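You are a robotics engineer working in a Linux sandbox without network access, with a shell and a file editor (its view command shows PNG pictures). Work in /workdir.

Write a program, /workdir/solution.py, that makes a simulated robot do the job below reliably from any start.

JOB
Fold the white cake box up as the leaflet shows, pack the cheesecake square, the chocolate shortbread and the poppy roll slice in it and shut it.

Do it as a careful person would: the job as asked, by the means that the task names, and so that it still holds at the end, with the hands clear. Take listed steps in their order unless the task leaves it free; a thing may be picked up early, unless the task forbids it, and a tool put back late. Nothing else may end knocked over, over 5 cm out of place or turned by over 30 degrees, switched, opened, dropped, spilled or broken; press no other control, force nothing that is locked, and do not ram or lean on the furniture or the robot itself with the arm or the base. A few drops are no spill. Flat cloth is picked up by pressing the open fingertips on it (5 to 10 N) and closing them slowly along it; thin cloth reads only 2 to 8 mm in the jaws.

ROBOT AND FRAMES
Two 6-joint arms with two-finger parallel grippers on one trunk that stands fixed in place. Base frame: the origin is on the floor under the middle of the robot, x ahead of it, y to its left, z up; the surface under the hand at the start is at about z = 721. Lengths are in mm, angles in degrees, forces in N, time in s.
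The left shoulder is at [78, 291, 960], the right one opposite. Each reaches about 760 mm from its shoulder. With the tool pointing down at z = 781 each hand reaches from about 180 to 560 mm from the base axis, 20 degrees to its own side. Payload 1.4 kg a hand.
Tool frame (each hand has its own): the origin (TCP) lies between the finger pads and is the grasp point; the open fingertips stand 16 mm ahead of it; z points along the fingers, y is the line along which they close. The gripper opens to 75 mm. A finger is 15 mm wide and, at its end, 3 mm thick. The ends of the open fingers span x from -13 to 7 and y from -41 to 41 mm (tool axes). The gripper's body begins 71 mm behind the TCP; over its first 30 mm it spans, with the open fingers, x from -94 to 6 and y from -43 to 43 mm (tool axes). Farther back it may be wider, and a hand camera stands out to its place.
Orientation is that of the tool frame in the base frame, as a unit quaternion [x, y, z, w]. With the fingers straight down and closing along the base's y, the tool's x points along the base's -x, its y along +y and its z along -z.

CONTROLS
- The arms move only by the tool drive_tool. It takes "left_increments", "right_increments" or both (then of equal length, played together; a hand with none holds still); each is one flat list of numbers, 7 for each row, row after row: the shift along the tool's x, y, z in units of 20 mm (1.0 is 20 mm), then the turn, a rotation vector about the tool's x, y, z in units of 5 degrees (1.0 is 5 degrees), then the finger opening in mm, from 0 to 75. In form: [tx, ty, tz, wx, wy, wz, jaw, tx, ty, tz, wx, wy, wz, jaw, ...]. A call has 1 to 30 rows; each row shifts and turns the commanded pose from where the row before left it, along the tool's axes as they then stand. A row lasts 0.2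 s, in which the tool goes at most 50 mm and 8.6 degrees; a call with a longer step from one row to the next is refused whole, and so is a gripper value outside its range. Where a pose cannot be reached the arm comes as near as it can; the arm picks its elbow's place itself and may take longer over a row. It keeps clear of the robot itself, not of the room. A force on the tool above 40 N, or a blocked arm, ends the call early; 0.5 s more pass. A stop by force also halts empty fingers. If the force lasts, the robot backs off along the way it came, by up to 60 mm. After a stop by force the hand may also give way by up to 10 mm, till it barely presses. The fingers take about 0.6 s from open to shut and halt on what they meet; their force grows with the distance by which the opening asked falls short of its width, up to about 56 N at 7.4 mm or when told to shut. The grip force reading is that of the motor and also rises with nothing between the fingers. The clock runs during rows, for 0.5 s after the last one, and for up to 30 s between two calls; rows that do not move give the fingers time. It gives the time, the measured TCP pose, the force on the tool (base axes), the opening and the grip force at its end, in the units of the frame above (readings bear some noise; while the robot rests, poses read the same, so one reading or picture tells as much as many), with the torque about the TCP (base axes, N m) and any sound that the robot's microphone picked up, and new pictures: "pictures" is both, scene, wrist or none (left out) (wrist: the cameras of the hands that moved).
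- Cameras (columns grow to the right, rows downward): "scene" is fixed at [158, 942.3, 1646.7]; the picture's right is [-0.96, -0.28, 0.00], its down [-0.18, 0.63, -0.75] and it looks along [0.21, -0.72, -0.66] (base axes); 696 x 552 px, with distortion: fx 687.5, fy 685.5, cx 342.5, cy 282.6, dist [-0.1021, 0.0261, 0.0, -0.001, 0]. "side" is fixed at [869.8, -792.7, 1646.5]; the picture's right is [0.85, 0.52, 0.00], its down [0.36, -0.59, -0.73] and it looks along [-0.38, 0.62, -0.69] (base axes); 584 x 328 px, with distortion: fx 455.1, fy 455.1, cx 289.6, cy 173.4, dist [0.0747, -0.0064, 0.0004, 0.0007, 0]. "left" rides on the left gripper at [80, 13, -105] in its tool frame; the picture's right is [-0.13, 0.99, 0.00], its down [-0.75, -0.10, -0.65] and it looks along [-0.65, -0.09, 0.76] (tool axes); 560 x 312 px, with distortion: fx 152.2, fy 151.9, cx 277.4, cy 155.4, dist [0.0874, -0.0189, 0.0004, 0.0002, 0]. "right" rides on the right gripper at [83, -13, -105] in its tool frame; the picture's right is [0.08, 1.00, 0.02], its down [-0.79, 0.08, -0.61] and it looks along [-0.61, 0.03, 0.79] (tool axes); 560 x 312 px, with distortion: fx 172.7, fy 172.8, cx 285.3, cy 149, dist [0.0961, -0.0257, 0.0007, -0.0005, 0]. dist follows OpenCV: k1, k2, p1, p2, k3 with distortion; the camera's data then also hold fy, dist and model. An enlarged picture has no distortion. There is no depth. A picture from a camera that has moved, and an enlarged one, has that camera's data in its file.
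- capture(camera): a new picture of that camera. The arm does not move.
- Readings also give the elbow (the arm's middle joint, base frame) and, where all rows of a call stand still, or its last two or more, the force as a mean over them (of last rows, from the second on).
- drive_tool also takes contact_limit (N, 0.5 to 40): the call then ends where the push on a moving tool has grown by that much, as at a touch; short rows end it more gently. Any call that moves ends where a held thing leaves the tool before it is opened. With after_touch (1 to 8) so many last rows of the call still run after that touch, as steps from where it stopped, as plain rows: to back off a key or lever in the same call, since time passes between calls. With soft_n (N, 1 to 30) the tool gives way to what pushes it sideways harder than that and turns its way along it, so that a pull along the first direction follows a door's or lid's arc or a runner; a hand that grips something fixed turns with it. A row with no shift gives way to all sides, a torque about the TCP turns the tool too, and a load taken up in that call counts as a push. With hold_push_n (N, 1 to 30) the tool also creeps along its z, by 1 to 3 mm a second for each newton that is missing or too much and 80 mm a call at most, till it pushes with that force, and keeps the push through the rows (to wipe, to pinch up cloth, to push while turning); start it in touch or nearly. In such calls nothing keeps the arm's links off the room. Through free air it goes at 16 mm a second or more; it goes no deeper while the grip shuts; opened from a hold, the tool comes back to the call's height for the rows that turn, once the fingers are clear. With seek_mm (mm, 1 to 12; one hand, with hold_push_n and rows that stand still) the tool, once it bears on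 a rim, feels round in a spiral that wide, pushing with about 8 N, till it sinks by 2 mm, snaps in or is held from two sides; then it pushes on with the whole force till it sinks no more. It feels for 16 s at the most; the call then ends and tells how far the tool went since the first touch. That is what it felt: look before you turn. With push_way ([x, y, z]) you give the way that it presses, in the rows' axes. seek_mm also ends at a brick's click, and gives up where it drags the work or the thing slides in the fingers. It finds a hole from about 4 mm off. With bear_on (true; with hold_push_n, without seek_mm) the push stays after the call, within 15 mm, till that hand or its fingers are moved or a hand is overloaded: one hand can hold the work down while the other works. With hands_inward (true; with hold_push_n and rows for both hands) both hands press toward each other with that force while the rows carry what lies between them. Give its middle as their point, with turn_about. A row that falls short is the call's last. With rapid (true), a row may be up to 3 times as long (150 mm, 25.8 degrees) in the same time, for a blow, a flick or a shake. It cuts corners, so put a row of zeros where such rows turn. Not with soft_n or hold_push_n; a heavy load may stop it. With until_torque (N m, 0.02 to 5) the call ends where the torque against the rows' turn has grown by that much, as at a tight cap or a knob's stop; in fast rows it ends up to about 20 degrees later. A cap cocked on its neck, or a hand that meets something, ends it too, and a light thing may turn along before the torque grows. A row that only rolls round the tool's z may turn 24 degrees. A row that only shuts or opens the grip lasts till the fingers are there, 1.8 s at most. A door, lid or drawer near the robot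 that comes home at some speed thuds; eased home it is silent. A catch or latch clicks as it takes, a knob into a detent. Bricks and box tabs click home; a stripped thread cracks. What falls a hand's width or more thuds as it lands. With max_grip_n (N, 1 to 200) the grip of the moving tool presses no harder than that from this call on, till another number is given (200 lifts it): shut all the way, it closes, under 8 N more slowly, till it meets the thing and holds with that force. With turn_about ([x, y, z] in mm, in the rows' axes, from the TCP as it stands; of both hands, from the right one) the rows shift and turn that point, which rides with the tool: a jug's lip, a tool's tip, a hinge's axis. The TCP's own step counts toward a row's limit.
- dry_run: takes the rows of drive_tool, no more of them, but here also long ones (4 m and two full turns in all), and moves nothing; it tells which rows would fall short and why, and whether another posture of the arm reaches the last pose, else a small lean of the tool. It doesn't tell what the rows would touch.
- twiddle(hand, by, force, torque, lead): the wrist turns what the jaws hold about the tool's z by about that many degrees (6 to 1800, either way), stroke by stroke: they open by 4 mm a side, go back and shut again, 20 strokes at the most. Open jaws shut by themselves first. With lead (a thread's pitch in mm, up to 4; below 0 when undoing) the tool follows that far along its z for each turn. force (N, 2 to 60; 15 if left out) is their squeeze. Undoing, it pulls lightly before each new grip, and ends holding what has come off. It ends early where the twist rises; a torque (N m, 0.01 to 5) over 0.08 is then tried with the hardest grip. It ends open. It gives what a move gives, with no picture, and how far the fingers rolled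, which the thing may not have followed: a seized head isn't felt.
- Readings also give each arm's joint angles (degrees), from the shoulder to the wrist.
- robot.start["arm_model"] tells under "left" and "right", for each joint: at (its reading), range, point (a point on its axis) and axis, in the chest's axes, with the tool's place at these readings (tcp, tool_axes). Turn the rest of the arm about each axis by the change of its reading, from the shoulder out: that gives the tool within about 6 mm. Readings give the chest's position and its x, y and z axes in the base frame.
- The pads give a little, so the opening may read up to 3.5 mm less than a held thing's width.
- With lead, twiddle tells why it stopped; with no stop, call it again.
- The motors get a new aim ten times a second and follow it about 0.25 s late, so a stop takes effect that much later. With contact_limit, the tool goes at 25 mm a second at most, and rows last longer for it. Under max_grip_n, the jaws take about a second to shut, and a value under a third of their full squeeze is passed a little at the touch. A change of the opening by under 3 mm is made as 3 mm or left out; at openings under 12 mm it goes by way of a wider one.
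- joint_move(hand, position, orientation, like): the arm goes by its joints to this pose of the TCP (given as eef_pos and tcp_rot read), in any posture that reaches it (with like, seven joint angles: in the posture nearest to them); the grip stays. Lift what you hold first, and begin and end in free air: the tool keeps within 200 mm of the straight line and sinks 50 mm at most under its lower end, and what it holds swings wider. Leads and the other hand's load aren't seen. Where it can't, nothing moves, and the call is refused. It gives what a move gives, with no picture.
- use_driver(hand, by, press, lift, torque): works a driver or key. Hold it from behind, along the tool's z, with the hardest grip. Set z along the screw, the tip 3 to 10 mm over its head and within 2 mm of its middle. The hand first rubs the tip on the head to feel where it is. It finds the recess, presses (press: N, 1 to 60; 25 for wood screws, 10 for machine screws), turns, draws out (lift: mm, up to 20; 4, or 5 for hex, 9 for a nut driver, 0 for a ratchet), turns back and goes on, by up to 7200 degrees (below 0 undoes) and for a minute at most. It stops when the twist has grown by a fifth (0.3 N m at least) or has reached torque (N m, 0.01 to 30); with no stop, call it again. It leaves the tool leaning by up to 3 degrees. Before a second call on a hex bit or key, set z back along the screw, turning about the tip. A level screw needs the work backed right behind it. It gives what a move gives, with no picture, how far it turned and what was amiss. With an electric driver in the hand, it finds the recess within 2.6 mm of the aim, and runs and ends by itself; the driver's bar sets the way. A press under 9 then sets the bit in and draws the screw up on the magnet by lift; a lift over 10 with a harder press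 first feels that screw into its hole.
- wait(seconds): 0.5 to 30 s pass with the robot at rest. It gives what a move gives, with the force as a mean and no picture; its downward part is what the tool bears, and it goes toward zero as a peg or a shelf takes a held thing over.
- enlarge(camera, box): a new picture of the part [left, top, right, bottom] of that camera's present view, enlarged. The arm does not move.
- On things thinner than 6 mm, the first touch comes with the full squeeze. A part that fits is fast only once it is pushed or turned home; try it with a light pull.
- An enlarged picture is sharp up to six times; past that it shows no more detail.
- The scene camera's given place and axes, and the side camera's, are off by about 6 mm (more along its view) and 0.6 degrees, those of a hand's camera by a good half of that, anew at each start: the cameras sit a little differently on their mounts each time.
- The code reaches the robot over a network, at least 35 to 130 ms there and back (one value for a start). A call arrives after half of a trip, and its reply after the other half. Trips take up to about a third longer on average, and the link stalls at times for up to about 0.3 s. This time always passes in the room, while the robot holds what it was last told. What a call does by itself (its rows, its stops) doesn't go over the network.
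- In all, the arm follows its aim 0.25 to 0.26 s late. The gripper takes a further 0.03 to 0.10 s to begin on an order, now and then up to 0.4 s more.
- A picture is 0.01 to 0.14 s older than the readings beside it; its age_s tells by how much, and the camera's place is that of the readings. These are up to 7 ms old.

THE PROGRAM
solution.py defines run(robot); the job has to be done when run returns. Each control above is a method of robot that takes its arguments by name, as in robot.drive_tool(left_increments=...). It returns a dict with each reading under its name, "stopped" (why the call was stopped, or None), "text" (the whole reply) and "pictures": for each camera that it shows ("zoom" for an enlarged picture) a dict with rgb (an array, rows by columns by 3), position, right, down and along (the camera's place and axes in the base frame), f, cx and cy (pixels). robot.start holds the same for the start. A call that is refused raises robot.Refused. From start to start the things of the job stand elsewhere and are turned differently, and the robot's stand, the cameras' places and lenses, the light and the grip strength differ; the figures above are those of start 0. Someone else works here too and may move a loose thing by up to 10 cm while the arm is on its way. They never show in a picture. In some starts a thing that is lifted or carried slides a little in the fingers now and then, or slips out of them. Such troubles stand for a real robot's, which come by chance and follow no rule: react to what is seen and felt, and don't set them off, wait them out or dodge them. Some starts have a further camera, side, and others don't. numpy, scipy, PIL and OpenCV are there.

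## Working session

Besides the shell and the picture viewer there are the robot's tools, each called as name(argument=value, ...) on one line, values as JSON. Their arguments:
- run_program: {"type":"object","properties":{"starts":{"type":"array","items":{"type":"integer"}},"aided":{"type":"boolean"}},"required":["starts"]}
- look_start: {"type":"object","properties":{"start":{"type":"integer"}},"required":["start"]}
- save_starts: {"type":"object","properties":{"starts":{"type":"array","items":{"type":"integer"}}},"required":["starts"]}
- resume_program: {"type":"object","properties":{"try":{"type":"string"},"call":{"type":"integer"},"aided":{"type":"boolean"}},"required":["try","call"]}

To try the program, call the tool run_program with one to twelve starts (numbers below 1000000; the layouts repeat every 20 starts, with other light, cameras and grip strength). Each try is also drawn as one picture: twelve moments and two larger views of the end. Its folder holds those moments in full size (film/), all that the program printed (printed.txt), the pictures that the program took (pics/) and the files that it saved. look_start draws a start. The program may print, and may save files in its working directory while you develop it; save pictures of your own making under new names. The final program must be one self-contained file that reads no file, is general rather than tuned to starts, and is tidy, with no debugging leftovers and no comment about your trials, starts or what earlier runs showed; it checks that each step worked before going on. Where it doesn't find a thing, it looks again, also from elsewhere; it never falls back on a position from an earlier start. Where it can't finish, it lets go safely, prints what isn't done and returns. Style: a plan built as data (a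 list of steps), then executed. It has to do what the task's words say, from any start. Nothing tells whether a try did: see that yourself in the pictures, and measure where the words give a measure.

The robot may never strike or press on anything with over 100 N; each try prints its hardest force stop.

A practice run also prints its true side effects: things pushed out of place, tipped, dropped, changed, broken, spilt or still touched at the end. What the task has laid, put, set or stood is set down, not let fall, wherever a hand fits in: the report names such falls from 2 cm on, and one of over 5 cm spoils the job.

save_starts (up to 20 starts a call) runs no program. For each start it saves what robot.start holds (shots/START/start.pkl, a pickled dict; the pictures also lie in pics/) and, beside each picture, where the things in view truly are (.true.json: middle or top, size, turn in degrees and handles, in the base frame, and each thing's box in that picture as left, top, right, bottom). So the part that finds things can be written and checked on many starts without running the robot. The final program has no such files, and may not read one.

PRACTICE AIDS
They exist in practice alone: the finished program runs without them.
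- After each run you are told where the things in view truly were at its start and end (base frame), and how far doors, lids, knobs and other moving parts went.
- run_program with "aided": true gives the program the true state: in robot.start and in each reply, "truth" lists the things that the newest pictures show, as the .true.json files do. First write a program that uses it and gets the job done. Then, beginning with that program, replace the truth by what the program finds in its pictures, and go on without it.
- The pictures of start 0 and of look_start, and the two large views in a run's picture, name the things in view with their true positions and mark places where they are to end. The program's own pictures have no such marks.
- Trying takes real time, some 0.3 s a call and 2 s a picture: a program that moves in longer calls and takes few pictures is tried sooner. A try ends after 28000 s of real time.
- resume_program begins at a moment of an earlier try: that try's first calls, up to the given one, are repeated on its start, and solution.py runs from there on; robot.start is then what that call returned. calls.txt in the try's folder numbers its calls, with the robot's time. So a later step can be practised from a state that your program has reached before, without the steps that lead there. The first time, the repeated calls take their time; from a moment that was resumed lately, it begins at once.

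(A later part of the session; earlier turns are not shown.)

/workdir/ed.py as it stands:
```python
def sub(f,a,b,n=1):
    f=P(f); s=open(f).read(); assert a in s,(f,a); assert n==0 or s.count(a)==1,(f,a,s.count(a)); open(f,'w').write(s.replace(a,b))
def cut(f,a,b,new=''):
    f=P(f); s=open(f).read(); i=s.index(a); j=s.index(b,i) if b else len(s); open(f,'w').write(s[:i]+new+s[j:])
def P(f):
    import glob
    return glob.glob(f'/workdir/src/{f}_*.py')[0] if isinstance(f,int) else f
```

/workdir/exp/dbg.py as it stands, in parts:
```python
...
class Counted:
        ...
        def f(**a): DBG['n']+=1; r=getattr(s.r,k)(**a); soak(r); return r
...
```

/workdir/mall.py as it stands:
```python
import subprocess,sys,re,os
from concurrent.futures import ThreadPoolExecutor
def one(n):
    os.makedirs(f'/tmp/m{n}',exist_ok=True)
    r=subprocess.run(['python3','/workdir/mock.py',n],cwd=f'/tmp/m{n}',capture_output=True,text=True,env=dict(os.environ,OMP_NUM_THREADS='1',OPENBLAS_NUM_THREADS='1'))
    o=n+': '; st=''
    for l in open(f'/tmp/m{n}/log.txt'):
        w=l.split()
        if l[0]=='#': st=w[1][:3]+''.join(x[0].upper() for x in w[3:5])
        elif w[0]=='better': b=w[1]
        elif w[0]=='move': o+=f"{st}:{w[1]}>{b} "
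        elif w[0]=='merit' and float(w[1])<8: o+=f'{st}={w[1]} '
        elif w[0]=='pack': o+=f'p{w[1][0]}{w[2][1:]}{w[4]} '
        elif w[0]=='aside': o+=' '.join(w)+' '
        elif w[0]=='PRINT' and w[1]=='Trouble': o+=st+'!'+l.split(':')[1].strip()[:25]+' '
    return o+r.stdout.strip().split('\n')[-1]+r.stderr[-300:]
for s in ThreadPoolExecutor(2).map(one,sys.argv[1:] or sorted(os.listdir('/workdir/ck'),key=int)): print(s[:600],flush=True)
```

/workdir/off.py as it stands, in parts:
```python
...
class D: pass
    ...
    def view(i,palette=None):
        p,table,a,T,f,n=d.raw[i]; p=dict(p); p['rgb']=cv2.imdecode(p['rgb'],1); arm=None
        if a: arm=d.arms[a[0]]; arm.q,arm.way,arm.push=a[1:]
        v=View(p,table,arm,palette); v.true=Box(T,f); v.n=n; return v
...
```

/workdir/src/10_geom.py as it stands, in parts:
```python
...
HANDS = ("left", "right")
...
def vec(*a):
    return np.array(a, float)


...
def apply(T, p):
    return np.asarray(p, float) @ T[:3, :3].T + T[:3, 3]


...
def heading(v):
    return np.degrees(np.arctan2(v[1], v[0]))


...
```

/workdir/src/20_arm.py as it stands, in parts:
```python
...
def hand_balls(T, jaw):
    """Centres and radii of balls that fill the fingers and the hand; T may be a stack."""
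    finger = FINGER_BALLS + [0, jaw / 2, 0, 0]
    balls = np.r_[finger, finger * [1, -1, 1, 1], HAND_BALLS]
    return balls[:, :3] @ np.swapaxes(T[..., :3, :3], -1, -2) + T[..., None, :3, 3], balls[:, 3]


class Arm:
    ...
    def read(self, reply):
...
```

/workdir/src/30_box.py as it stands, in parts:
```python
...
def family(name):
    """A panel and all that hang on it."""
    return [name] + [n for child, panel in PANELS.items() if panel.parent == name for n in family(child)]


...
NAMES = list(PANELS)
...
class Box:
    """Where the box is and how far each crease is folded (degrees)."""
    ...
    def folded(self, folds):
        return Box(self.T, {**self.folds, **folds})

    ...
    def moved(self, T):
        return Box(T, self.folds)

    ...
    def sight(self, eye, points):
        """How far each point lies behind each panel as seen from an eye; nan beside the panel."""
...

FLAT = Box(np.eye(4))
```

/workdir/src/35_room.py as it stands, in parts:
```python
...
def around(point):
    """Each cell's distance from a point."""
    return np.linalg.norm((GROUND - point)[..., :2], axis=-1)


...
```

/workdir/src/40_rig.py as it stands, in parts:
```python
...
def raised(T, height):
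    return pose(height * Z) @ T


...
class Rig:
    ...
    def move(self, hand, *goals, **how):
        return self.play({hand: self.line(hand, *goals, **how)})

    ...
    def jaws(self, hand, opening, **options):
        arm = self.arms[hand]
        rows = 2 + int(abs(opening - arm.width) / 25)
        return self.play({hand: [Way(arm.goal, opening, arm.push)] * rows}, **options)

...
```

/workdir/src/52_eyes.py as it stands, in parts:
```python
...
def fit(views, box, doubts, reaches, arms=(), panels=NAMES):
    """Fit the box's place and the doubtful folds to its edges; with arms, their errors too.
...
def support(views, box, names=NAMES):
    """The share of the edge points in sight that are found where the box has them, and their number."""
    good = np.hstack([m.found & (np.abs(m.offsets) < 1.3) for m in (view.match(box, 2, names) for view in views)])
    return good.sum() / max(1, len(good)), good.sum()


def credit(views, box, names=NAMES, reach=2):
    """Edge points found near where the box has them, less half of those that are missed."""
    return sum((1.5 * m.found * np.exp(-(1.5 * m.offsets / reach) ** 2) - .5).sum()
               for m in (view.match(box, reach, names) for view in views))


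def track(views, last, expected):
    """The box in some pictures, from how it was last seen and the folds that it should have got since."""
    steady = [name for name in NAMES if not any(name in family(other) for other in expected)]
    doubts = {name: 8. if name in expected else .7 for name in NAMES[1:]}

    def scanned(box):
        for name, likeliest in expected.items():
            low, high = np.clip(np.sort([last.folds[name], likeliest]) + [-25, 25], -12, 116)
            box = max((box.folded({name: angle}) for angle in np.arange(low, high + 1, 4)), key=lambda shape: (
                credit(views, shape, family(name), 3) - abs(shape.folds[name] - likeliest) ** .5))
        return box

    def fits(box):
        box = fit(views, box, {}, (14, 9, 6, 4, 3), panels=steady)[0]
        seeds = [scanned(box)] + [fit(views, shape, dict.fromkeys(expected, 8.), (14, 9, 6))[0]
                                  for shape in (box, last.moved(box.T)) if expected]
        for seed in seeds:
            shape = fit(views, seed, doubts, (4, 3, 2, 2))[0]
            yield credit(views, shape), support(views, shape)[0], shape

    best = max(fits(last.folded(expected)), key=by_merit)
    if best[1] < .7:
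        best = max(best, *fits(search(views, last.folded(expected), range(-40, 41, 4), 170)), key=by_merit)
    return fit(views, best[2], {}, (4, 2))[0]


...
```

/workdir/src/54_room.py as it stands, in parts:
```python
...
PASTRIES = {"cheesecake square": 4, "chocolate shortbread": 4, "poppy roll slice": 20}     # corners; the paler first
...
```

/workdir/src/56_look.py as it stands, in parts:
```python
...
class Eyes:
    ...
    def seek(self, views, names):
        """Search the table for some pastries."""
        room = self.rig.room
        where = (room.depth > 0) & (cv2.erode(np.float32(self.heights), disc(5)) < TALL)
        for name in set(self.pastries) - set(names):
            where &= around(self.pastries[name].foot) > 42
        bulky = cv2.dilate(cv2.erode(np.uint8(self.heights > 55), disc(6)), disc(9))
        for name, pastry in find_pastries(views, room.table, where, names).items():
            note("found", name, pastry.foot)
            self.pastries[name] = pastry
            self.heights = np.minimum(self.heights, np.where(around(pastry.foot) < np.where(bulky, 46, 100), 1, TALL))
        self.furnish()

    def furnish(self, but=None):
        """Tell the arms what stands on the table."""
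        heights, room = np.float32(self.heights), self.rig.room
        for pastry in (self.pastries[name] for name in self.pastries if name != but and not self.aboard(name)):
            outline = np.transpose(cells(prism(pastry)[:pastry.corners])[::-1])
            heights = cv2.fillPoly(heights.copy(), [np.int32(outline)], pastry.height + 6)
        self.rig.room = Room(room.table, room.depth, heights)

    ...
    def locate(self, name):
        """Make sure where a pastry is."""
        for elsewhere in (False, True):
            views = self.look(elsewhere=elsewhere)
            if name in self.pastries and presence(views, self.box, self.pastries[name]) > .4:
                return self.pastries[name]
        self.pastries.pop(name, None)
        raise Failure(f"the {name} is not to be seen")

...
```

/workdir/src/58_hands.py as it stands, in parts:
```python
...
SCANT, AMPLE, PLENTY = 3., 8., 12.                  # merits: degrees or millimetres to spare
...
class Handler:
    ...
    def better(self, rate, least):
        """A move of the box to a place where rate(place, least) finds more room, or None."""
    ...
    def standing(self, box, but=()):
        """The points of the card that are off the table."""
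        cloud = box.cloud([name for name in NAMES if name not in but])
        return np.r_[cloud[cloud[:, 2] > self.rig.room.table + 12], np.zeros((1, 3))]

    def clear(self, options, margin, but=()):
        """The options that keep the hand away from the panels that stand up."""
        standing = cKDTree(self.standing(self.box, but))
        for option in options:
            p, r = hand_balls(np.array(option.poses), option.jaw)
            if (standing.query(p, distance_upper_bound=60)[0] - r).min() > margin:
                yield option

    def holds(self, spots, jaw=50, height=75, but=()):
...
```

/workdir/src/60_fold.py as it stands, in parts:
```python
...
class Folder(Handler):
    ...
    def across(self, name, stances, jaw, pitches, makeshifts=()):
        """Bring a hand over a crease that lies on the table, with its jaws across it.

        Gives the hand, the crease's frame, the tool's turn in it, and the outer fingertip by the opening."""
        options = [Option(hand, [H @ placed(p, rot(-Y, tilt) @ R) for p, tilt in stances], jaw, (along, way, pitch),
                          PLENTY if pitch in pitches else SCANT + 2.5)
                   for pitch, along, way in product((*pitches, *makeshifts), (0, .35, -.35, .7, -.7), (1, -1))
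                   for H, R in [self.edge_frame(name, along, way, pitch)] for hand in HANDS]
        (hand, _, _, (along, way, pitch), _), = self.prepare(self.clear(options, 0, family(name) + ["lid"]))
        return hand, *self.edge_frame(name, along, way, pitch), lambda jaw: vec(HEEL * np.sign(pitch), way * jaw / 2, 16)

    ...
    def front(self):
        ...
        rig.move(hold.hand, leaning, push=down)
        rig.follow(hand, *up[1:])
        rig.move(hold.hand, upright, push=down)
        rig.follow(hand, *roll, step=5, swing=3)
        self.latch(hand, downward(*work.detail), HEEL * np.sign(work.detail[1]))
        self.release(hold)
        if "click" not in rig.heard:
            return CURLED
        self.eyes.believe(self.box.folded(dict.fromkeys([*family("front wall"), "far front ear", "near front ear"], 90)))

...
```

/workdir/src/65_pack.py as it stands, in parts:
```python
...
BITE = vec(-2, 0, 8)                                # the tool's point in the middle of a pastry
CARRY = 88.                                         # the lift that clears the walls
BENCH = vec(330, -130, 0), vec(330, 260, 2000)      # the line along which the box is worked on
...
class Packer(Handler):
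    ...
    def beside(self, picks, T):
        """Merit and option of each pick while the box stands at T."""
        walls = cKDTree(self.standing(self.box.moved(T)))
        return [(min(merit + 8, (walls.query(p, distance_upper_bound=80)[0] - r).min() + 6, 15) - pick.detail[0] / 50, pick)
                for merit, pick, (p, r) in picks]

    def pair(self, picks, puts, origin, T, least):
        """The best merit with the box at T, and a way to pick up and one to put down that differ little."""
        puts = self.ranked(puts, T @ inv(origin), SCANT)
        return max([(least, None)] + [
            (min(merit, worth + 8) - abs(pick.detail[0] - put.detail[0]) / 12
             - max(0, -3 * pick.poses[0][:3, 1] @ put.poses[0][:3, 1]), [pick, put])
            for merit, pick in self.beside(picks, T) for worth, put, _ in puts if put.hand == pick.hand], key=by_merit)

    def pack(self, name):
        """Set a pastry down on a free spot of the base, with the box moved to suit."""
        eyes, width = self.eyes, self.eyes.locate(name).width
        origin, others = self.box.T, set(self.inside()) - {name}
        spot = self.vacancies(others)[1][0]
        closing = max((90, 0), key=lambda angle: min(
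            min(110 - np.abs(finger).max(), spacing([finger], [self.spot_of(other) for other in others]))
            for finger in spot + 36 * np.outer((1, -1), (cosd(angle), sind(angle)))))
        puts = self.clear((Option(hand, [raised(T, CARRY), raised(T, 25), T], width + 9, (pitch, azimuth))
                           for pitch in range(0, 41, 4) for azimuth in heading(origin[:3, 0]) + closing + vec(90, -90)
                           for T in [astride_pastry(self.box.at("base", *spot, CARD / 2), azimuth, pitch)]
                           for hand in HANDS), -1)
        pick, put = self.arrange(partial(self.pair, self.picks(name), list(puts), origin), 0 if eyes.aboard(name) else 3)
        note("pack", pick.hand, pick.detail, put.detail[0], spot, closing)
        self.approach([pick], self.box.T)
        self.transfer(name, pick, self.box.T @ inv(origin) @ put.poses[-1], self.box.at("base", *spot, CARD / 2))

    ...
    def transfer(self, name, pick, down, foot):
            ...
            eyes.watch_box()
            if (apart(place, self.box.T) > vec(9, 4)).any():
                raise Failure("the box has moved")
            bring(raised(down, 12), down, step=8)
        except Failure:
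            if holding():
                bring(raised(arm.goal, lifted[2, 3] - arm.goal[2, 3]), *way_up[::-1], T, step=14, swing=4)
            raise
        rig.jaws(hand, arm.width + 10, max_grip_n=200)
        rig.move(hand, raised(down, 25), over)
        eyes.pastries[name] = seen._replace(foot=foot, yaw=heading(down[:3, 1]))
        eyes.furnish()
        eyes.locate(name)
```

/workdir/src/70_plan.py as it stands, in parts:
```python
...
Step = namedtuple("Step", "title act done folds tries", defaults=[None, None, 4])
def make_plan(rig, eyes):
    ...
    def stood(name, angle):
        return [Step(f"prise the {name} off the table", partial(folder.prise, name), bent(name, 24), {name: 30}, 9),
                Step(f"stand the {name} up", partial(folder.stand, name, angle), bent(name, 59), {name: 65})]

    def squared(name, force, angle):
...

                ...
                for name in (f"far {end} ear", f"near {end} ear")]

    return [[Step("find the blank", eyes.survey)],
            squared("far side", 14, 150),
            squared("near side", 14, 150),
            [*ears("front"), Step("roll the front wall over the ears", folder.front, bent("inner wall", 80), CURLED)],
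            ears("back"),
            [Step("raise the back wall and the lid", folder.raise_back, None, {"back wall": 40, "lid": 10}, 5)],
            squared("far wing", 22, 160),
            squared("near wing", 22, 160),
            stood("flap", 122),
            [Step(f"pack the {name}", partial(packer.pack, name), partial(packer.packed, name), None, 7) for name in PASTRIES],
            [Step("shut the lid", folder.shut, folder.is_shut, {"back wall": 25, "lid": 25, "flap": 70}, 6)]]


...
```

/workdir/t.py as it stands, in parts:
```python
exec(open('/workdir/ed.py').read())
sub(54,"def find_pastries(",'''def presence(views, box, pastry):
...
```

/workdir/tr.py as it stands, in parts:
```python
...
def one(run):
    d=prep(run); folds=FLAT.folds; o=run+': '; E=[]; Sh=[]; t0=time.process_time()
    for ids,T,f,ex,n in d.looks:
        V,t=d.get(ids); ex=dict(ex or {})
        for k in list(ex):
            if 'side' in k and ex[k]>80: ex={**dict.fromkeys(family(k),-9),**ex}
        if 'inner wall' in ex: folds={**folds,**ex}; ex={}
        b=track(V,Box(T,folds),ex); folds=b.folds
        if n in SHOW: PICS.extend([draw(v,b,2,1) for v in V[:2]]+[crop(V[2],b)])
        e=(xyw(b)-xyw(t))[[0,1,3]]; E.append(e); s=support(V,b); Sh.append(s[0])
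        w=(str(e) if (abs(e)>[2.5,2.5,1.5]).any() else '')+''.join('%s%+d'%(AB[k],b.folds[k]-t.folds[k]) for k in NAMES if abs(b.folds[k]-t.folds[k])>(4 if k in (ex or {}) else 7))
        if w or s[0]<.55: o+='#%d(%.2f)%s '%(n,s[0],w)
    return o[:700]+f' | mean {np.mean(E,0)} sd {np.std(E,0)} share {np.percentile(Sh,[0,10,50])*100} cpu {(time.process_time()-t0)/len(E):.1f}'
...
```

```bash
cd /workdir && sed -n '/^PASTRIES/,/^$/p' src/54_room.py; sed -n '/^def prism/,$p' src/54_room.py; sed -n '1,50p' src/20_arm.py; sed -n '/def bend/,$p' src/20_arm.py
```

```text
PASTRIES = {"cheesecake square": 4, "chocolate shortbread": 4, "poppy roll slice": 20}     # corners; the paler first

def prism(pastry):
    angles = pastry.yaw + (np.arange(pastry.corners) + .5) * 360 / pastry.corners
    ring = np.c_[cosd(angles), sind(angles), 0 * angles] * pastry.width / 2 / cosd(180 / pastry.corners)
    return pastry.foot + np.r_[ring, ring + pastry.height * Z]


def fit_pastry(views, guess, spread):
    """Fit place, turn, width and height to the outline; gives the share of it that then fits."""
    def shaped(x):
        return Pastry(guess.foot + [*x[:2], 0], *(guess[1:4] + x[2:]), guess.corners)

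    x, spread = np.zeros(5), np.array(spread, float)
    for reach in (10, 7, 5, 3, 2):
        corners, rows, misses, count = prism(shaped(x)), [np.zeros((0, 5))], [[]], 0
        moves = np.stack([prism(shaped(x + step)) - corners for step in np.eye(5)], -1)
        for view in views:
            pixels, seen = view.project(corners)
            if not seen.all():
                continue
            hull = cv2.convexHull(np.float32(pixels), returnPoints=False)[:, 0]
            sides = pixels[np.roll(hull, -1)] - pixels[hull]
            lengths = np.linalg.norm(sides, axis=1)
            at = np.interp((np.arange(48) + .5) / 48 * lengths.sum(), np.r_[0, lengths.cumsum()], np.arange(len(hull) + 1))
            side, share = at.astype(int), (at % 1)[:, None]
            mix = np.eye(len(corners))[hull[side]] * (1 - share) + np.eye(len(corners))[np.roll(hull, -1)[side]] * share
            normals = sides[side, ::-1] * [1, -1] / lengths[side, None]
            light, tone = view.profiles(mix @ pixels, normals, reach)
            tone = np.clip(tone, 1, 3.5)
            offsets, found = best_steps((tone[:, :-4] - tone[:, 4:]) * (light[:, 4:] > -1.3), reach, .5)
            rows.append(np.einsum("ni,nc,cij->nj", view.leverage(mix @ corners, normals), mix, moves)[found])
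            misses.append(offsets[found] - .5)
            count += (found | (light[:, -1] > -1.3)).sum()
        J, miss, scale = np.vstack(rows), np.hstack(misses), max(1, reach / 2.5)
        weight = (scale + miss ** 2 / scale) ** -2
        x += np.linalg.solve(J.T @ (J * weight[:, None]) + np.diag(spread ** -2), J.T @ (weight * miss) - x / spread ** 2)
    return shaped(x), (np.abs(miss) < 1.2).sum() / max(count, 30)


def presence(views, box, pastry):
    """How many views show a pastry at its place, less those that show the place empty."""
    points, total = pastry.foot + np.mgrid[-10:11:10, -10:11:10, 13:14].reshape(3, -1).T, 0.
    for view in views:
        table, white, baked = view.kinds(points) & ~(box.sight(view.T[:3, 3], points) > 0).any(0)
        total += baked.mean() - ((table | white) & (view.read(points)[0][:, 0] > -.7)).mean()
    return total


def find_pastries(views, table, where, names):
    """Those of some pastries that lie on certain cells of the map."""
    blue, white, baked = votes(views, table + 12)
    evidence = np.float32(where & (baked > 1.5 * (blue + white)))
    evidence, found = cv2.filter2D(evidence, -1, np.float32(disc(6) / disc(6).sum())), []
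    while evidence.max() > .55 and len(found) < 12:
        foot = GROUND.reshape(-1, 3)[cv2.blur(evidence, (3, 3)).argmax()] + (table + 1) * Z
        evidence[around(foot) < 46] = 0
        near = sorted((view for view in views if view.kinds(foot[None] + 12 * Z)[2]),
                      key=lambda view: np.linalg.norm(view.T[:3, 3] - foot))[:8]
        pastry, share = max((fit_pastry(near, Pastry(foot, yaw, 51., 21., corners), (15, 15, 25, 3, 2))
                             for yaw, corners in ((0, 20), (0, 4), (30, 4), (60, 4))), key=lambda f: f[1])
        top = pastry.foot + pastry.height * Z + np.mgrid[-15:16:6, -15:16:6, :1].reshape(3, -1).T
        if share > (.65 if len(near) > 4 else .55):
            found.append((share, np.median([view.read(top)[0][:, 0] for view in near]), pastry))
    distinct = []
    for _, light, pastry in sorted(found, key=lambda f: -f[0]):
        if all(np.linalg.norm(pastry.foot - other.foot) > 40 for _, other in distinct):
            distinct.append((light, pastry))
    named = {}
    for corners in set(PASTRIES.values()):
        alike = [name for name in PASTRIES if name in names and PASTRIES[name] == corners]
        shaped = [f for f in distinct if f[1].corners == corners][:len(alike)]
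        named.update(zip(alike, (pastry for _, pastry in sorted(shaped, key=lambda f: -f[0]))))
    return named
# ---------------------------------------------------------------- arms

TIP = vec(0, 0, 16)                                 # middle of the shut fingertips
JOINTS = [0, 1, 3, 4, 5, 6]                         # the readings hold one dummy joint
SQUARE = np.radians([0, 0, 90, 0, 90, 0])           # upper arm upright, the rest level
STIFFNESS = vec(80, 80, 80, 10, 10, 10)             # N m / rad
STICTION = np.radians([.29, .66, .48, .46, .53, .44])
BACKLASH = np.radians(.18)
LINK_MASS = vec(0, 1.3, .9, .46, .35, .6)
FREE = np.zeros(6)                                  # no push

# Balls (x, y, z, radius) that fill the gripper with its camera, and one finger.
HAND_BALLS = np.array([(x, y, -80, 19) for x in (-5, -42, -79) for y in (-33, 0, 33)] + [
    (-44, 0, -110, 36), (-44, 0, -140, 34), (-44, 0, -170, 38),
    (25, 0, -92, 16), (55, 0, -104, 18), (89, -11, -116, 22), (89, 11, -116, 22)], float)
FINGER_BALLS = np.array([(0, 1, 9, 7), (-3, 2, -2, 9), (-18, 2, -8, 8), (-4, 4, -20, 10),
                         (-32, 4, -25, 10), (-8, 8, -48, 14), (-38, 8, -48, 14),
                         (-66, 8, -54, 14)], float)
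FINGERS, UPPER_ARM = 2 * len(FINGER_BALLS), 4       # how many of an arm's balls, the first and the last

Way = namedtuple("Way", "pose jaw push", defaults=[FREE])


def downward(azimuth, pitch=0.):
    """Fingers down, tool x toward an azimuth, the tips swung that way by a pitch."""
    return rot(Z, azimuth) @ rot(X, 180) @ rot(Y, pitch)


def placed(point, R, at=TIP):
    """The tool pose that has a point of the tool at a point in space."""
    return pose(np.asarray(point, float) - R @ np.asarray(at, float), R)


def wrench(T, *pushes):
    """Force and moment about the fingertips of (tool point, force) pairs."""
    return sum(np.r_[f, np.cross(T[:3, :3] @ (np.asarray(p) - TIP), f)] for p, f in pushes)


def hand_balls(T, jaw):
    """Centres and radii of balls that fill the fingers and the hand; T may be a stack."""
    finger = FINGER_BALLS + [0, jaw / 2, 0, 0]
    balls = np.r_[finger, finger * [1, -1, 1, 1], HAND_BALLS]
    return balls[:, :3] @ np.swapaxes(T[..., :3, :3], -1, -2) + T[..., None, :3, 3], balls[:, 3]


class Arm:
    """Kinematics of one arm, with the errors between its readings and the truth."""

    # joint offsets (deg), camera shift (mm) and turn (deg), sag of joints 2 to 5 (deg / N m)
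    PRIOR = np.r_[0, -.8, np.zeros(10), .09, .04, .3, -.4]
    def bend(self, q, way=0., errors=None, push=FREE):
        """True joint angles less the read ones."""
        errors = self.errors if errors is None else errors
        load = self.weight(q)
        sag = np.r_[0, errors[12:16], 0] * load
        if push.any():
            torque = self.jacobian(q, TIP)[1].T @ push / 1000
            load, sag = load - torque, sag - vec(.04, .04, .04, .2, .2, .2) * torque
        return np.radians(errors[:6] + sag) + BACKLASH * np.clip(load / .05 - way, -1, 1)

    @property
    def pose(self):
        """Where the tool truly is."""
        return self.fk(self.q + self.bend(self.q, self.way, push=self.push))

    @property
    def goal(self):
        """Where the tool was last sent."""
        return self.fk(self.q_goal + self.bend(self.q_goal, push=self.push))

    def balls(self, q, jaw):
        """Centres and radii of balls that fill fingers, hand and arm; q may be a stack."""
        T, p, axes = self.links(q)
        centres, radii = hand_balls(T, jaw)
        shoulder, elbow, neck, wrist = (p[..., i:i + 1, :] for i in (1, 2, 3, 4))
        crook = elbow + .24 * np.cross(neck - elbow, axes[..., 2:3, :])
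        s = np.linspace(0, 1, 6)[:, None]
        return (np.concatenate([centres, wrist + 48 * self.side * axes[..., 4:5, :],
                                crook + s * (neck - crook), elbow + s[:UPPER_ARM] * (shoulder - elbow)], -2),
                np.r_[radii, 38, [40] * 6, [45] * UPPER_ARM])

    def aim(self, way):
        """The commanded pose that takes the hand to a true pose, where it gives a push."""
        q, spare = self.ik(way.pose)
        if spare < 0:
            note("out of reach", self.name, float(spare), np.degrees(q))
        q = np.clip(q, self.low, self.high)
        q = q - self.bend(q - self.bend(q), push=way.push)
        self.lead = np.clip(self.lead + (q - self.q_goal) / np.radians(.15), -1, 1)
        self.q_goal, self.push, self.jaw = q, way.push, float(np.clip(way.jaw, 0, 75))
        give = self.jacobian(q, TIP)[1].T @ way.push / 1000 / STIFFNESS
        aim = np.clip(q + give + self.trim + .85 * STICTION * self.lead,
                      self.low + [.03, .03, .33, .03, .03, .03], self.high - .03)
        return self.fk(aim)
```

```bash
cd /workdir && for s in 69 72 74; do n=$(grep -m1 "pack the" runs/059_start$s/log.txt | cut -d' ' -f1 | tr -d '#'); ./lg 059_start$s $n | sed 's/fe[FN]-[0-9] *//g; s/#[0-9]* | //g; s/PRINT Trouble on trying to pack//; s/; commanded pose is now measured one//g' | cut -c1-400; done; cat src/50_view.py | sed -n '/def match/,$p'
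```

```text
059_start69 #646 box[305,139,726]y11t1 beN=92 fl=67 |fw+6
#646 pack cheesecake square #649 |fw+6 merit 8.6 pack R (36 180) 36 (35 -35) 90 #653 box[311,151,726]y18t1 wF=92 |[-0.1 2.3 -0.6]fw+5 wF+7  cheesecake square: box has moved #659 |[-0.5 2.9 -0.6]fw+5 wF+7
#659 pack cheesecake square #662 |[-0.6 3.1 -0.7]fw+5 wF+7 merit 9 pack L (42 90) 36 (35 -35) 90 #667 |[ 3. 1. -0.8]fw+5 wF+7 inspect 72.3 [-0.8 2.5 0. ] -1.9 47.6 #687 box[311,151,724]y18t0 bw=0 wF=98 chee[38,-32,12] |[ 0.9 4.7 -0.6]fw+4
#690 pack chocolate shortbread merit 10.9 pack R (32 180) 0 (-35 -35) 90 #698 |feF+4 inspect 93.6 [-3.3 -0.3 0. ] 0.2 50.6 #716 choc[-37,-36,12] |feF+5 #719 |feF+5
#719 pack poppy roll slice #722 |feF+5 merit 14 pack L (40 198) 40 (0 31) 0 #727 |feF+5 inspect 41.7 [-1.8 0.6 0. ] -0 53.9 #744 popp[-2,32,12] |feF+5 #747 |feF+5 PRINT The box is folded packed and shut.
END 748 box[311,151,724]y18t0 sF=90 sN=90 feF=90 feN=90 beF=90 beN=92 fw=90 wt=88 iw=91 lid=4 wF=98 wN=99 fl=67 chee[38,-32,12] choc[-37,-36,12] popp[-2,32,12] t1109
059_start72 #557 box[368,158,722]y1t0 fl=66 |
#557 pack cheesecake square merit 14.3 pack L (36 180) 36 (35 -35) 90 inspect 95.8 [-3.4 2.4 0. ] -0.4 48.2 #585 chee[37,-32,12] |
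#588 pack chocolate shortbread merit 10.7 pack L (28 180) 24 (-35 -35) 90 inspect 87.5 [-3.7 0.6 0. ] 0.7 51.3 #615 choc[-29,-32,10] |
#618 pack poppy roll slice merit 14.4 pack R (28 198) 28 (0 31) 0 inspect 93.8 [-4.7 -1.3 0. ] 0 49.3
#635 r[199 -262 55] e[199 -295 -41] w29.4 {stopped: stopped in row 6 (R hand): held thing L tool stopped in  poppy roll slice: stopped in row 6 (R hand): held thing L tool
#643 pack poppy roll slice merit 14.4 pack R (28 216) 28 (0 31) 0 inspect 95.8 [-5. 0.5 0. ] 0 49.1 #670 popp[-7,32,10] |[ 0.3 3.1 -0.2]#673 |[ 0.6 3.4 -0.3]PRINT The box is folded packed and shut.
END 674 box[368,158,722]y1t0 sF=91 sN=91 feF=90 feN=90 beF=91 beN=92 fw=90 wt=88 iw=91 wF=98 wN=98 fl=66 chee[37,-32,12] choc[-29,-32,10] popp[-7,32,10] t1015
059_start74 #641 box[351,138,720]y-7t1 beF=93 fl=67 |fw+7 wF+29
#641 pack cheesecake square #644 |fw+7 wF+29 merit 14.7 pack R (16 180) 16 (35 -35) 90 #648 bw=0 |[-1.4 2.1 0. ]fw+7 wF+30 inspect 100 [-0.7 -1.9 0. ] -0.6 49.9
#655 r[63 -438 92] e[28 -403 -3] w17.6 {stopped: stopped in row 11 (R hand): held thing L tool stopped i  cheesecake square: stopped in row 11 (R hand): held thing L tool #662 |fw+8 wF+30
#662 pack cheesecake square #665 |fw+8 wF+30 merit 14.7 pack R (16 90) 16 (35 -35) 90 #670 |fw+8 wF+30 inspect 100 [-1.5 -1.4 0. ] 3.9 49.9 #687 box[351,138,719]y-7t0 chee[37,-40,12] |[-0.6 6.8 0. ]fw+8 wF+29 #690 |[-0.9 6.5 0. ]fw+8 wF+29
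#690 pack chocolate shortbread #693 |[-1. 6.4 0. ]fw+8 wF+29  chocolate shortbread: there is no room for it #696 |[-0.9 6.5 0.1]fw+8 wF+29 aside poppy roll slice L [500. 400. 718.6] #701 |[-3.9 3.3 0.2]fw+7 wF+29 inspect 41.7 [-2.1 1.3 0. ] -0 54.1 #718 |fw+6 wF+30 #723 |fw+5 wF+30
#723 pack chocolate shortbread #726 |fw+5 wF+30 #736 |wF+30  chocolate shortbread: chocolate shortbread is not to be seen gone [chocolate shortbread] found chocolate shortbread [ 478.5 -122.7 718.6] #741 |wF+30
#741 pack chocolate shortbread #744 |[ 0.6 2.1 -0.1]wF+30 merit 13.9 pack R (20 180) 12 (-35 -35) 90 #748 |[-0.4 2.6 -0.2]wF+30 inspect 91.7 [-2.6 -0.9 0. ] -0.3 50.2 #765 box[351,138,718]y-7t0 chee[37,-40,13] choc[-34,-35,11] |[-1.6 2.2 -0.1]wF+30 #768 |[-1.5 2.5 -0.1]wF+30
#768 pack poppy roll slice #771 |[-1.5 2.5 -0.1]wF+30 merit 14.8 pack L (0 162) 0 (0 31) 0 #777 |wF+30 inspect 100 [1.1 1.6 0. ] 0 53.8
#792 l[-3 28 43] e[-2 -0 38] w19 popp[-2,31,11] {stopped: stopped in row 7 (L hand): held thing L tool stopped in  poppy roll slice: stopped in row 7 (L hand): held thing L tool gone [poppy roll slice] found poppy roll slice [351.3 175.9 718.6] #800 popp[-2,31,11] |[ 0.3 2.1 -0.1]wF+30 PRINT The box is folded packed and shut.
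END 801 box[351,138,718]y-7t0 sF=91 sN=89 feF=90 feN=90 beF=93 beN=92 fw=90 wt=86 iw=93 lid=3 wF=69 wN=97 fl=67 chee[37,-40,13] choc[-34,-35,11] popp[-2,31,11] t1219
    def match(self, box, reach, names=NAMES):
        """The box's edge points that are in sight, and how far off they are found in the picture."""
        eye = self.T[:3, 3]
        folds = np.array([box.folds[name] for name in NAMES])
        use = np.isin(EDGES.panel, [NAMES.index(n) for n in names]) & (EDGES.cut | (folds[EDGES.panel] > 40))
        panel, point, out, cut = (column[use] for column in EDGES)
        frames = np.array([box.frame(name) for name in NAMES])[panel]
        points = np.einsum("nij,nj->ni", frames[:, :3, :3], point) + frames[:, :3, 3]
        out, face = np.einsum("nij,nj->ni", frames[:, :3, :3], out), frames[:, :3, 2]
        across = np.cross(points - eye, np.cross(face, out))
        across /= np.linalg.norm(across, axis=1)[:, None]
        slant = (across * out).sum(1)
        across *= np.sign(slant)[:, None]
        points = points + CARD / 2 * np.where(cut[:, None], np.sign((across * face).sum(1))[:, None] * face, across)
        pixels, seen = self.project(points)
        along = self.project(points + np.cross(face, out))[0] - pixels
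        normals = along[:, ::-1] * [1, -1] / (np.linalg.norm(along, axis=1)[:, None] + 1e-9)
        normals *= np.sign(((self.project(points + across)[0] - pixels) * normals).sum(1))[:, None]
        inside, outside = (box.sight(eye, points + side * across) for side in (-3, 4))
        inside[panel, np.arange(len(panel))] = np.nan
        seen &= ~(inside > 6).any(0) & ~(outside > -8).any(0)
        rim = np.isnan(outside).all(0)
        light, tone = self.profiles(pixels, normals, reach)
        seen &= light[:, light.shape[1] // 2 - 4:][:, :9].max(1) > -1.1
        darker, tone = np.minimum(light[:, :-4], light[:, 4:]), np.clip(tone, -.3, 1.3)
        fall = (tone[:, :-4] - tone[:, 4:]) * (darker > -1.3)
        rise = (light[:, 4:] - light[:, :-4]) * (darker > -1.7)
        shaded = face[:, 2:] * np.sign(((eye - points) * face).sum(1))[:, None] < .7
        strength = np.where(rim[:, None], fall + 1.5 * shaded * rise, 3 * np.abs(rise) * (reach < 5))
        offsets, found = best_steps(strength, reach, .2)
        return Match(*(column[seen] for column in (panel, points, normals, rim, offsets, found)))
```

```bash
cd /workdir && python3 - <<'E'
exec(open('/workdir/ed.py').read())
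sub(20,'''(-32, 4, -25, 10), (-8, 8, -48, 14), (-38, 8, -48, 14),
                         (-66, 8, -54, 14)], float)''','''(-31, 4, -22, 10), (-45, 6, -36, 9), (-8, 8, -48, 14), (-36, 8, -50, 14),
                         (-59, 8, -48, 12), (-76, 8, -54, 11)], float)''')
sub(58,'''        """The options that keep the hand away from the panels that stand up."""''','''        """The options that keep the hand away from the panels that stand up; the farther the better."""''')
sub(58,'''            if (standing.query(p, distance_upper_bound=60)[0] - r).min() > margin:
                yield option
''','''            spare = (standing.query(p, distance_upper_bound=70)[0] - r).min() - margin
            if spare > 0:
                yield option._replace(ceiling=min(option.ceiling, AMPLE - 1 + spare / 2.5))
''')
sub(60,"(0, .35, -.35, .7, -.7), (1, -1))","(0, .3, -.3, .55, -.55, .75, -.75), (1, -1))")
cut(65,'''        """Merit and option of each pick while''',"    def pair",'''        """Merit and option of each pick while the box stands at T, where it may be in the way or block the view."""
        box = self.box.moved(T)
        walls = cKDTree(self.standing(box))
        for merit, pick, (p, r) in picks:
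            hidden = (box.sight(apply(pick.poses[0], LENS), apply(pick.poses[1], [BITE]) - 8 * Z) > 0).any()
            room = (walls.query(p, distance_upper_bound=80)[0] - r).min()
            yield min(merit + 8, room + 3, 5 if hidden else 15) - pick.detail[0] / 50, pick

''')
sub(65,"CARRY = 88. ","LENS = vec(82, 0, -105)                             # about where a hand's camera sits\nCARRY = 88. ")
sub(65,"for hand in HANDS), -1)","for hand in HANDS), 2)")
sub(65,'''        rig.jaws(hand, arm.width + 10, max_grip_n=200)
        rig.move(hand, raised(down, 25), over)
        eyes.pastries[name] = seen._replace(foot=foot, yaw=heading(down[:3, 1]))
        eyes.furnish()
''','''        eyes.pastries[name] = seen._replace(foot=foot, yaw=heading(down[:3, 1]))
        eyes.furnish()
        rig.jaws(hand, arm.width + 10, max_grip_n=200)
        rig.move(hand, raised(down, 25), over)
''')
sub(56,"where = (room.depth > 0) & (cv2","where = (room.depth > 0) & (around(370 * X) < 560) & (cv2")
sub(56,'''                return self.pastries[name]
        self.pastries.pop(name, None)
''','''                return self.pastries[name]
            self.pastries.pop(name, None)
''')
sub(30,"FLAT = Box(np.eye(4))\n",'''FLAT = Box(np.eye(4))
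LATCHED = dict.fromkeys([*family("front wall"), "far side", "far front ear", "near side", "near front ear"], 90)
''')
sub(60,'''self.box.folded(dict.fromkeys([*family("front wall"), "far front ear", "near front ear"], 90))''',"self.box.folded(LATCHED)")
sub(52,'''for name in NAMES[1:]}

''','''for name in NAMES[1:] if last.folds[name] != LATCHED.get(name)}

''')
sub(52,'''    return fit(views, best[2], {}, (4, 2))[0]
''','''    return fit(views, amended(views, best[2], doubts), {}, (4, 2))[0]
''')
sub(52,"def track(",'''def amended(views, box, names):
    """The box with those panels turned that are plainly not where it has them."""
    for name in names:
        if credit(views, box, family(name)) < 0:
            turned = max((box.folded({name: box.folds[name] + by}) for by in range(-45, 31, 3)),
                         key=lambda shape: credit(views, shape, family(name)))
            if credit(views, turned, family(name)) > 8 and support(views, turned, family(name))[0] > .6:
                box = turned
    return box


def track(''')
cut(70,'''            squared("far wing"''','''            [Step("shut''','''            [*squared("far wing", 22, 160), *squared("near wing", 22, 160), *stood("flap", 122),
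             *(Step(f"pack the {name}", partial(packer.pack, name), partial(packer.packed, name), None, 10) for name in PASTRIES)],
''')
sub('tr.py',"if 'inner wall' in ex: folds={**folds,**ex}; ex={}","if f['inner wall']>80: folds={**folds,**LATCHED}")
E
time python3 tr.py '059_start*' | cut -c1-900
```

```text
059_start69: #381(0.84)[ 3.3 -4.8  0.1] #428(0.80)[ 1.4 -3.5  0.2] #444(0.47)fl-37 #457(0.70)fl-36 #462(0.82)[2.8 0.2 0.2]fl-75 #476(0.79)fl-75 #480(0.82)[ 2.9  0.9 -0.6]fl-74 #494(0.78)fl-74 #499(0.70)fl-74 #509(0.72)fl-74 #514(0.76)fl-75 #523(0.77)fl-75 #527(0.80)[ 0.5  3.1 -0.6]fl-76 #536(0.80)[ 4.8 -3.6 -0.8]fl-118 #541(0.80)fl-118 #554(0.82)[ 3.   0.7 -0.9]fl-118 #558(0.81)fl-118 #571(0.81)fl-118 #575(0.80)fl-118 #585(0.81)[ 3.5  0.3 -0.2]fl-118 #589(0.82)[ 3.6  0.5 -0.2]fl-118 #598(0.82)fl-118 #602(0.78)fl-118 #632(0.80)fl-4 #687(0.75)[ 2.5  1.1 -1.1]  | mean [ 0.7  0.3 -0.3] sd [1.2 1.1 0.3] share [47.4 78.  83.8] cpu 0.3
059_start71: #173(0.85)sN-4 #327(0.75)[3.2 0.5 0.4] #480(0.83)[ 3.4 -1.9  0.4] #484(0.83)[ 2.9 -1.5  0.4] #596(0.84)[-3.1  0.2  0.2] #626(0.80)[-2.5  1.3  0.3] #647(0.91)[-2.8  0.7  0.2] #650(0.90)[-2.9  0.7  0.2] #654(0.80)[-3.3  1.9  0.3] #661(0.91)[-2.6  0.8  0.2] #664(0.90)[-2.6  0.7  0.2] #710(0.78)[-1.9  2.5  0.5]  | mean [-0.3  0.2  0.4] sd [1.4 0.8 0.3] share [67.9 77.4 83.7] cpu 0.3
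059_start72: #156(0.86)sN-4 #321(0.81)[ 2.5 -0.   0. ] #337(0.51)[ 1.8 -3.7 -1. ] #429(0.83)[ 2.7 -0.3 -0.7] #511(0.83)[-0.6  2.9  0.3]fl-4 #565(0.83)[ 4.4  3.7 -0.4] #595(0.84)[ 4.9  3.6 -0.3] #643(0.77)[-0.6 -3.2 -0.1] #646(0.78)[-0.6 -3.  -0.2] #651(0.78)[ 0.7 -2.7 -0.4] #670(0.75)[-0.5  3.3 -0.2] #673(0.76)[-0.5  3.4 -0.2]  | mean [ 0.7  0.1 -0.2] sd [1.2 1.3 0.3] share [51.  71.8 80.1] cpu 0.4
059_start74: #139(0.81)[-2.5 -0.4  0.7] #144(0.85)[-0.3  3.3  0.6] #157(0.86)[-0.8  2.6  0.8] #188(0.89)[0.3 2.7 0.3] #220(0.88)[-1.3  2.9  0.4] #225(0.87)[-1.3  2.9  0.4] #320(0.65)[-2.5  0.7  0.2] #352(0.84)[-1.1  3.4  0.5] #361(0.80)[-1.7 -3.2  0. ] #377(0.50)[-3.2  1.7  0. ] #395(0.84)[-1.5  2.5  0.2] #404(0.79)[-2.2 -3.2  0.4] #460(0.84)[-1.8  3.1  0.9] #469(0.87)[-1.1  2.6  0.8] #488(0.82)[2.7 2.2 0.6] #576(0.67)[2.6 1.1 1. ]wF+28 #580(0.78)wF+29 #594(0.71)wF+29 #599(0.80)[-2.2  3.9  1. ]wF+29 #608(0.77)[-1.5 -6.4  0.8]wF+29 #701(0.85)[-4.8  3.4  0.2]  | mean [-0.9  1.   0.4] sd [1.  1.5 0.4] share [49.9 73.7 83.4] cpu 0.4
059_start76: #114(0.91)beN+27 #123(0.90)beN+27 #128(0.77)beN+26 #245(0.78)[-2.9  1.7 -0.1] #265(0.83)[-1.4  2.9  0.1] #331(0.77)[3.4 1.9 0.2] #340(0.83)[3.1 5.4 0.2] #345(0.74)[2.8 2.6 0.3] #356(0.54)[1.6 3.5 0.2] #374(0.85)[2.  3.8 0.6] #383(0.81)[2.9 3.  0.4] #402(0.91)[ 2.7  1.1 -0.1] #453(0.79)[ 1.3  3.7 -0.1] #552(0.82)[-1.1  3.9  0.2] #561(0.84)[0.1 3.  0.2] #609(0.89)[-0.5  3.9  0.2] #612(0.90)[-0.5  3.9  0.2] #616(0.84)[-2.2  6.   0.3] #644(0.86)[-2.6  2.5  0.2]  | mean [0.2 1.2 0.1] sd [1.4 1.4 0.3] share [54.4 78.5 87. ] cpu 0.3
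059_start85: #63(0.50) #77(0.53) #81(0.51) #95(0.51) #99(0.49) #113(0.48) #117(0.49) #127(0.51) #231(0.80)[ 0.2 -3.9 -0.2] #326(0.69)fw+4wt-31iw-17 #331(0.74)wt-31iw-17 #423(0.66)lid+4 #519(0.70)[-1.7  2.7  0.5] #599(0.83)wN+16 #604(0.78)wN+15 #697(0.74)[-2.5 -0.4 -0.3] #711(0.75)[-2.6  0.6  0.5] #733(0.88)[-1.9  9.7  0.4] #784(0.87)[-0.9 -2.7  0.4] #788(0.80)[-6.1 -1.   0.6] #795(0.80)[-3.8  1.1  0.4] #798(0.81)[-3.5  3.5  0.4] #802(0.81)[-5.4 -1.6  0.5] #809(0.80)[-3.7  2.5  0.4] #812(0.81)[-3.9  2.5  0.5] #816(0.81)[-5.7 -1.6  0.5] #823(0.81)[-4.1  1.3  0.5] #826(0.80)[-3.9  1.2  0.4]  | mean [-1.   0.3  0.1] sd [1.3 1.4 0.3] share [48.4 61.  77.2] cpu 0.5
real	2m9.224s
user	3m37.713s
sys	0m1.337s
```

```bash
cd /workdir && python3 - <<'E'
exec(open('/workdir/ed.py').read())
sub(52,'''def amended(views, box, names):
    """The box with those panels turned that are plainly not where it has them."""
    for name in names:
        if credit(''','''def amended(views, box):
    """The box with its standing wings and flap turned, if they are plainly not where it has them."""
    for name in ("far wing", "near wing", "flap"):
        if box.folds[name] > 55 and credit(''')
sub(52,"amended(views, best[2], doubts)","amended(views, best[2])")
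E
./mk 'calls=1400'; python3 mall.py | cut -c1-250
```

```text
0: raiBW:3.6>7.8 raiBW=7.8 priNW:4.1>12.0 pl46,36 pl24,24 pr24,24 shuLC!there is no room for it calls 366 sim 812 cpu 24
1: priNS:5.1>12.0 raiBW=7.8 pl32,32 pr28,24 pr24,24 shuLC!there is no room for it calls 357 sim 780 cpu 21
2: priNS:3.0>12.0 priNS:7.4>11.9 raiBW:3.0>7.8 raiBW=7.8 priNW:3.0>12.0 priFO:7.5>12.0 pl24,24 pl36,8 pl4,4 shuLC!there is no room for it shuLC:3.0>10.0 calls 389 sim 805 cpu 27
3: raiBW:3.0>7.8 raiBW=7.8 priNW:3.0>12.0 pl28,28 pr0,0 pr28,28 shuLC!there is no room for it calls 363 sim 788 cpu 24
4: turFF:6.3>12.0 raiBW=7.8 priNW:4.1>11.5 pl40,36 pr24,24 pr24,28 shuLC!there is no room for it calls 365 sim 794 cpu 24
5: priNS:4.4>12.0 turFF:3.0>12.0 rolFW:3.0>11.8 turFB:3.0>12.0 raiBW=7.8 priNW:3.0>11.7 priNW:3.0>12.0 priFO:7.3>11.9 pl24,24 pl28,28 pr50,40 shuLC!there is no room for it shuLC:3.0>10.0 calls 414 sim 903 cpu 31
6: priNS:3.0>12.0 raiBW=7.8 pl20,20 pl24,24 pr24,24 shuLC!there is no room for it calls 356 sim 765 cpu 20
7: raiBW=7.8 priFW:3.1>12.0 priNW:3.0>12.0 pr16,16 pl24,24 pl32,32 shuLC!there is no room for it shuLC:3.0>10.0 calls 370 sim 807 cpu 23
8: priFS:7.8>12.0 priNS:3.0>12.0 turFB:5.1>12.0 raiBW:3.0>7.8 raiBW=7.8 priNW:7.7>12.0 pl46,36 pr12,12 pl48,40 shuLC!there is no room for it shuLC:5.0>10.0 calls 396 sim 871 cpu 28
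9: priFS:4.6>11.5 priNS:3.0>12.0 turFF:3.5>12.0 turNF:3.0>9.0 turNB:3.0>8.8 raiBW:3.0>7.8 raiBW=7.8 priNW:3.0>12.0 pacCS:3.0>11.6 pr44,36 pacCS:3.0>11.3 pr36,0 pl44,40 shuLC!there is no room for it shuLC:3.0>9.9 calls 423 sim 899 cpu 48
10: raiBW:3.0>7.8 raiBW=7.8 priNW:3.0>12.0 priNW:5.5>12.0 priFO:5.5>12.0 pacCS:6.3>11.4 pl48,16 pacCS:3.0>12.5 pl46,28 pr28,28 shuLC!there is no room for it shuLC:6.0>10.0 calls 403 sim 874 cpu 30
11: priNS:3.0>12.0 raiBW!there is no room for it aside chocolate shortbread left [460. 440. 721.7] raiBW:3.0>7.8 raiBW=7.8 priFW:5.7>12.0 pl32,32 pl28,12 pr24,24 shuLC!there is no room for it shuLC:3.0>10.0 calls 397 sim 857 cpu 31
13: turFB:3.3>12.0 raiBW=7.7 priFW:6.3>12.0 priNW:3.0>12.0 priNW:3.0>11.7 priFO:7.0>12.0 priFO:3.0>11.7 pl36,36 pl28,12 pl48,40 shuLC!there is no room for it shuLC:3.0>10.0 calls 402 sim 877 cpu 30
14: priNS:3.0>12.0 turNB:3.0>12.0 raiBW:3.0>7.8 raiBW=7.8 priFW:5.1>12.0 priNW:3.0>12.0 priNW:6.6>10.0 pacCS:3.0>14.8 pr12,12 pr8,8 pl24,24 shuLC!there is no room for it shuLC:7.6>10.0 calls 410 sim 878 cpu 30
15: raiBW=7.8 priNW:7.9>12.0 priNW:3.6>11.1 pr24,24 pl16,16 pl46,40 shuLC!there is no room for it calls 363 sim 777 cpu 21
16: priNS:3.0>12.0 raiBW:3.0>7.8 raiBW=7.8 priNW:3.0>12.0 pl20,20 pl24,16 pl32,32 shuLC!there is no room for it calls 370 sim 797 cpu 23
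17: turFB:3.0>12.0 raiBW:3.0>7.8 raiBW=7.8 priNW:3.0>12.0 pacCS:3.0>11.0 pl46,36 pl32,16 pr32,32 shuLC!there is no room for it shuLC:3.0>10.0 calls 387 sim 842 cpu 26
18: priNS:3.0>11.8 turFF:6.0>11.0 raiBW:3.0>7.8 raiBW=7.8 priFW:6.0>12.0 priNW:3.0>12.0 pl36,36 pl20,12 pr24,24 shuLC!there is no room for it calls 383 sim 801 cpu 24
19: priFS:5.0>12.0 priNS:3.0>11.3 raiBW:6.2>7.8 raiBW=7.8 pl24,24 pr36,24 pr28,28 shuLC!there is no room for it calls 368 sim 801 cpu 22
```

```bash
cd /workdir && python3 - <<'E'
exec(open('/workdir/ed.py').read())
sub(58,'''"""The options that keep the hand away from the panels that stand up; the farther the better."""''','''"""The options that bring the hand in clear of the panels that stand up; the clearer the better."""''')
sub(58,"hand_balls(np.array(option.poses), option.jaw)","hand_balls(np.array(option.poses[:3]), option.jaw)")
E
./mk 'calls=1400'; python3 mall.py 2 5 9 10 11 13 14 16| cut -c1-250
```

```text
2: priNS:3.0>12.0 priNS:7.4>11.9 raiBW:3.0>11.3 priNW:3.0>12.0 priFO:5.7>11.0 pl8,8 pl36,8 pl4,4 shuLC:3.0>9.5 calls 398 sim 829 cpu 15
5: priNS:4.4>12.0 turFF:3.0>12.0 rolFW:3.0>12.0 turFB:3.0>12.0 priNW:3.0>11.5 priNW:5.2>12.0 priFO:5.5>12.0 pl24,24 pl40,40 pr50,40 shuLC:6.6>10.0 calls 422 sim 919 cpu 19
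9: priFS:4.6>11.5 priNS:3.0>12.0 turFF:3.5>12.0 turNF:3.0>9.0 turNB:3.0>8.8 raiBW:3.0>7.4 raiBW=7.4 priNW:3.0>12.0 pacCS:3.0>12.1 pr46,24 pacCS:3.0>11.3 pr36,0 pl44,40 shuLC:3.0>8.1 calls 434 sim 915 cpu 43
10: raiBW:3.0>11.3 priNW:3.0>12.0 priNW:5.6>11.2 pacCS:6.3>11.4 pl48,16 pacCS:3.0>11.5 pl46,16 pr24,24 calls 393 sim 841 cpu 16
11: priNS:3.0>12.0 raiBW!there is no room for it aside chocolate shortbread left [460. 440. 721.7] raiBW:3.0>9.7 priFW:5.7>12.0 pl28,28 pl28,12 pr24,24 shuLC:3.0>10.0 calls 403 sim 860 cpu 21
13: turFB:3.3>12.0 raiBW:7.7>11.3 priFW:3.0>11.9 priNW:4.9>12.0 priNW:3.0>11.3 priFO:7.3>11.8 priFO:5.4>10.4 pr24,24 pr32,4 pl36,36 calls 409 sim 881 cpu 19
14: priNS:3.0>12.0 turNB:3.0>12.0 raiBW:3.0>10.4 priFW:5.1>11.7 priNW:3.0>12.0 priNW:6.1>8.8 pr12,12 pr8,8 pacPR:4.7>14.6 pl20,20 calls 408 sim 870 cpu 18
16: priNS:3.0>12.0 raiBW:3.0>11.3 priNW:4.9>12.0 pl20,20 pl24,16 pl32,32 calls 378 sim 815 cpu 13
```

```bash
cd /workdir
./mk 'calls=1400'
```

```text
(no output)
```

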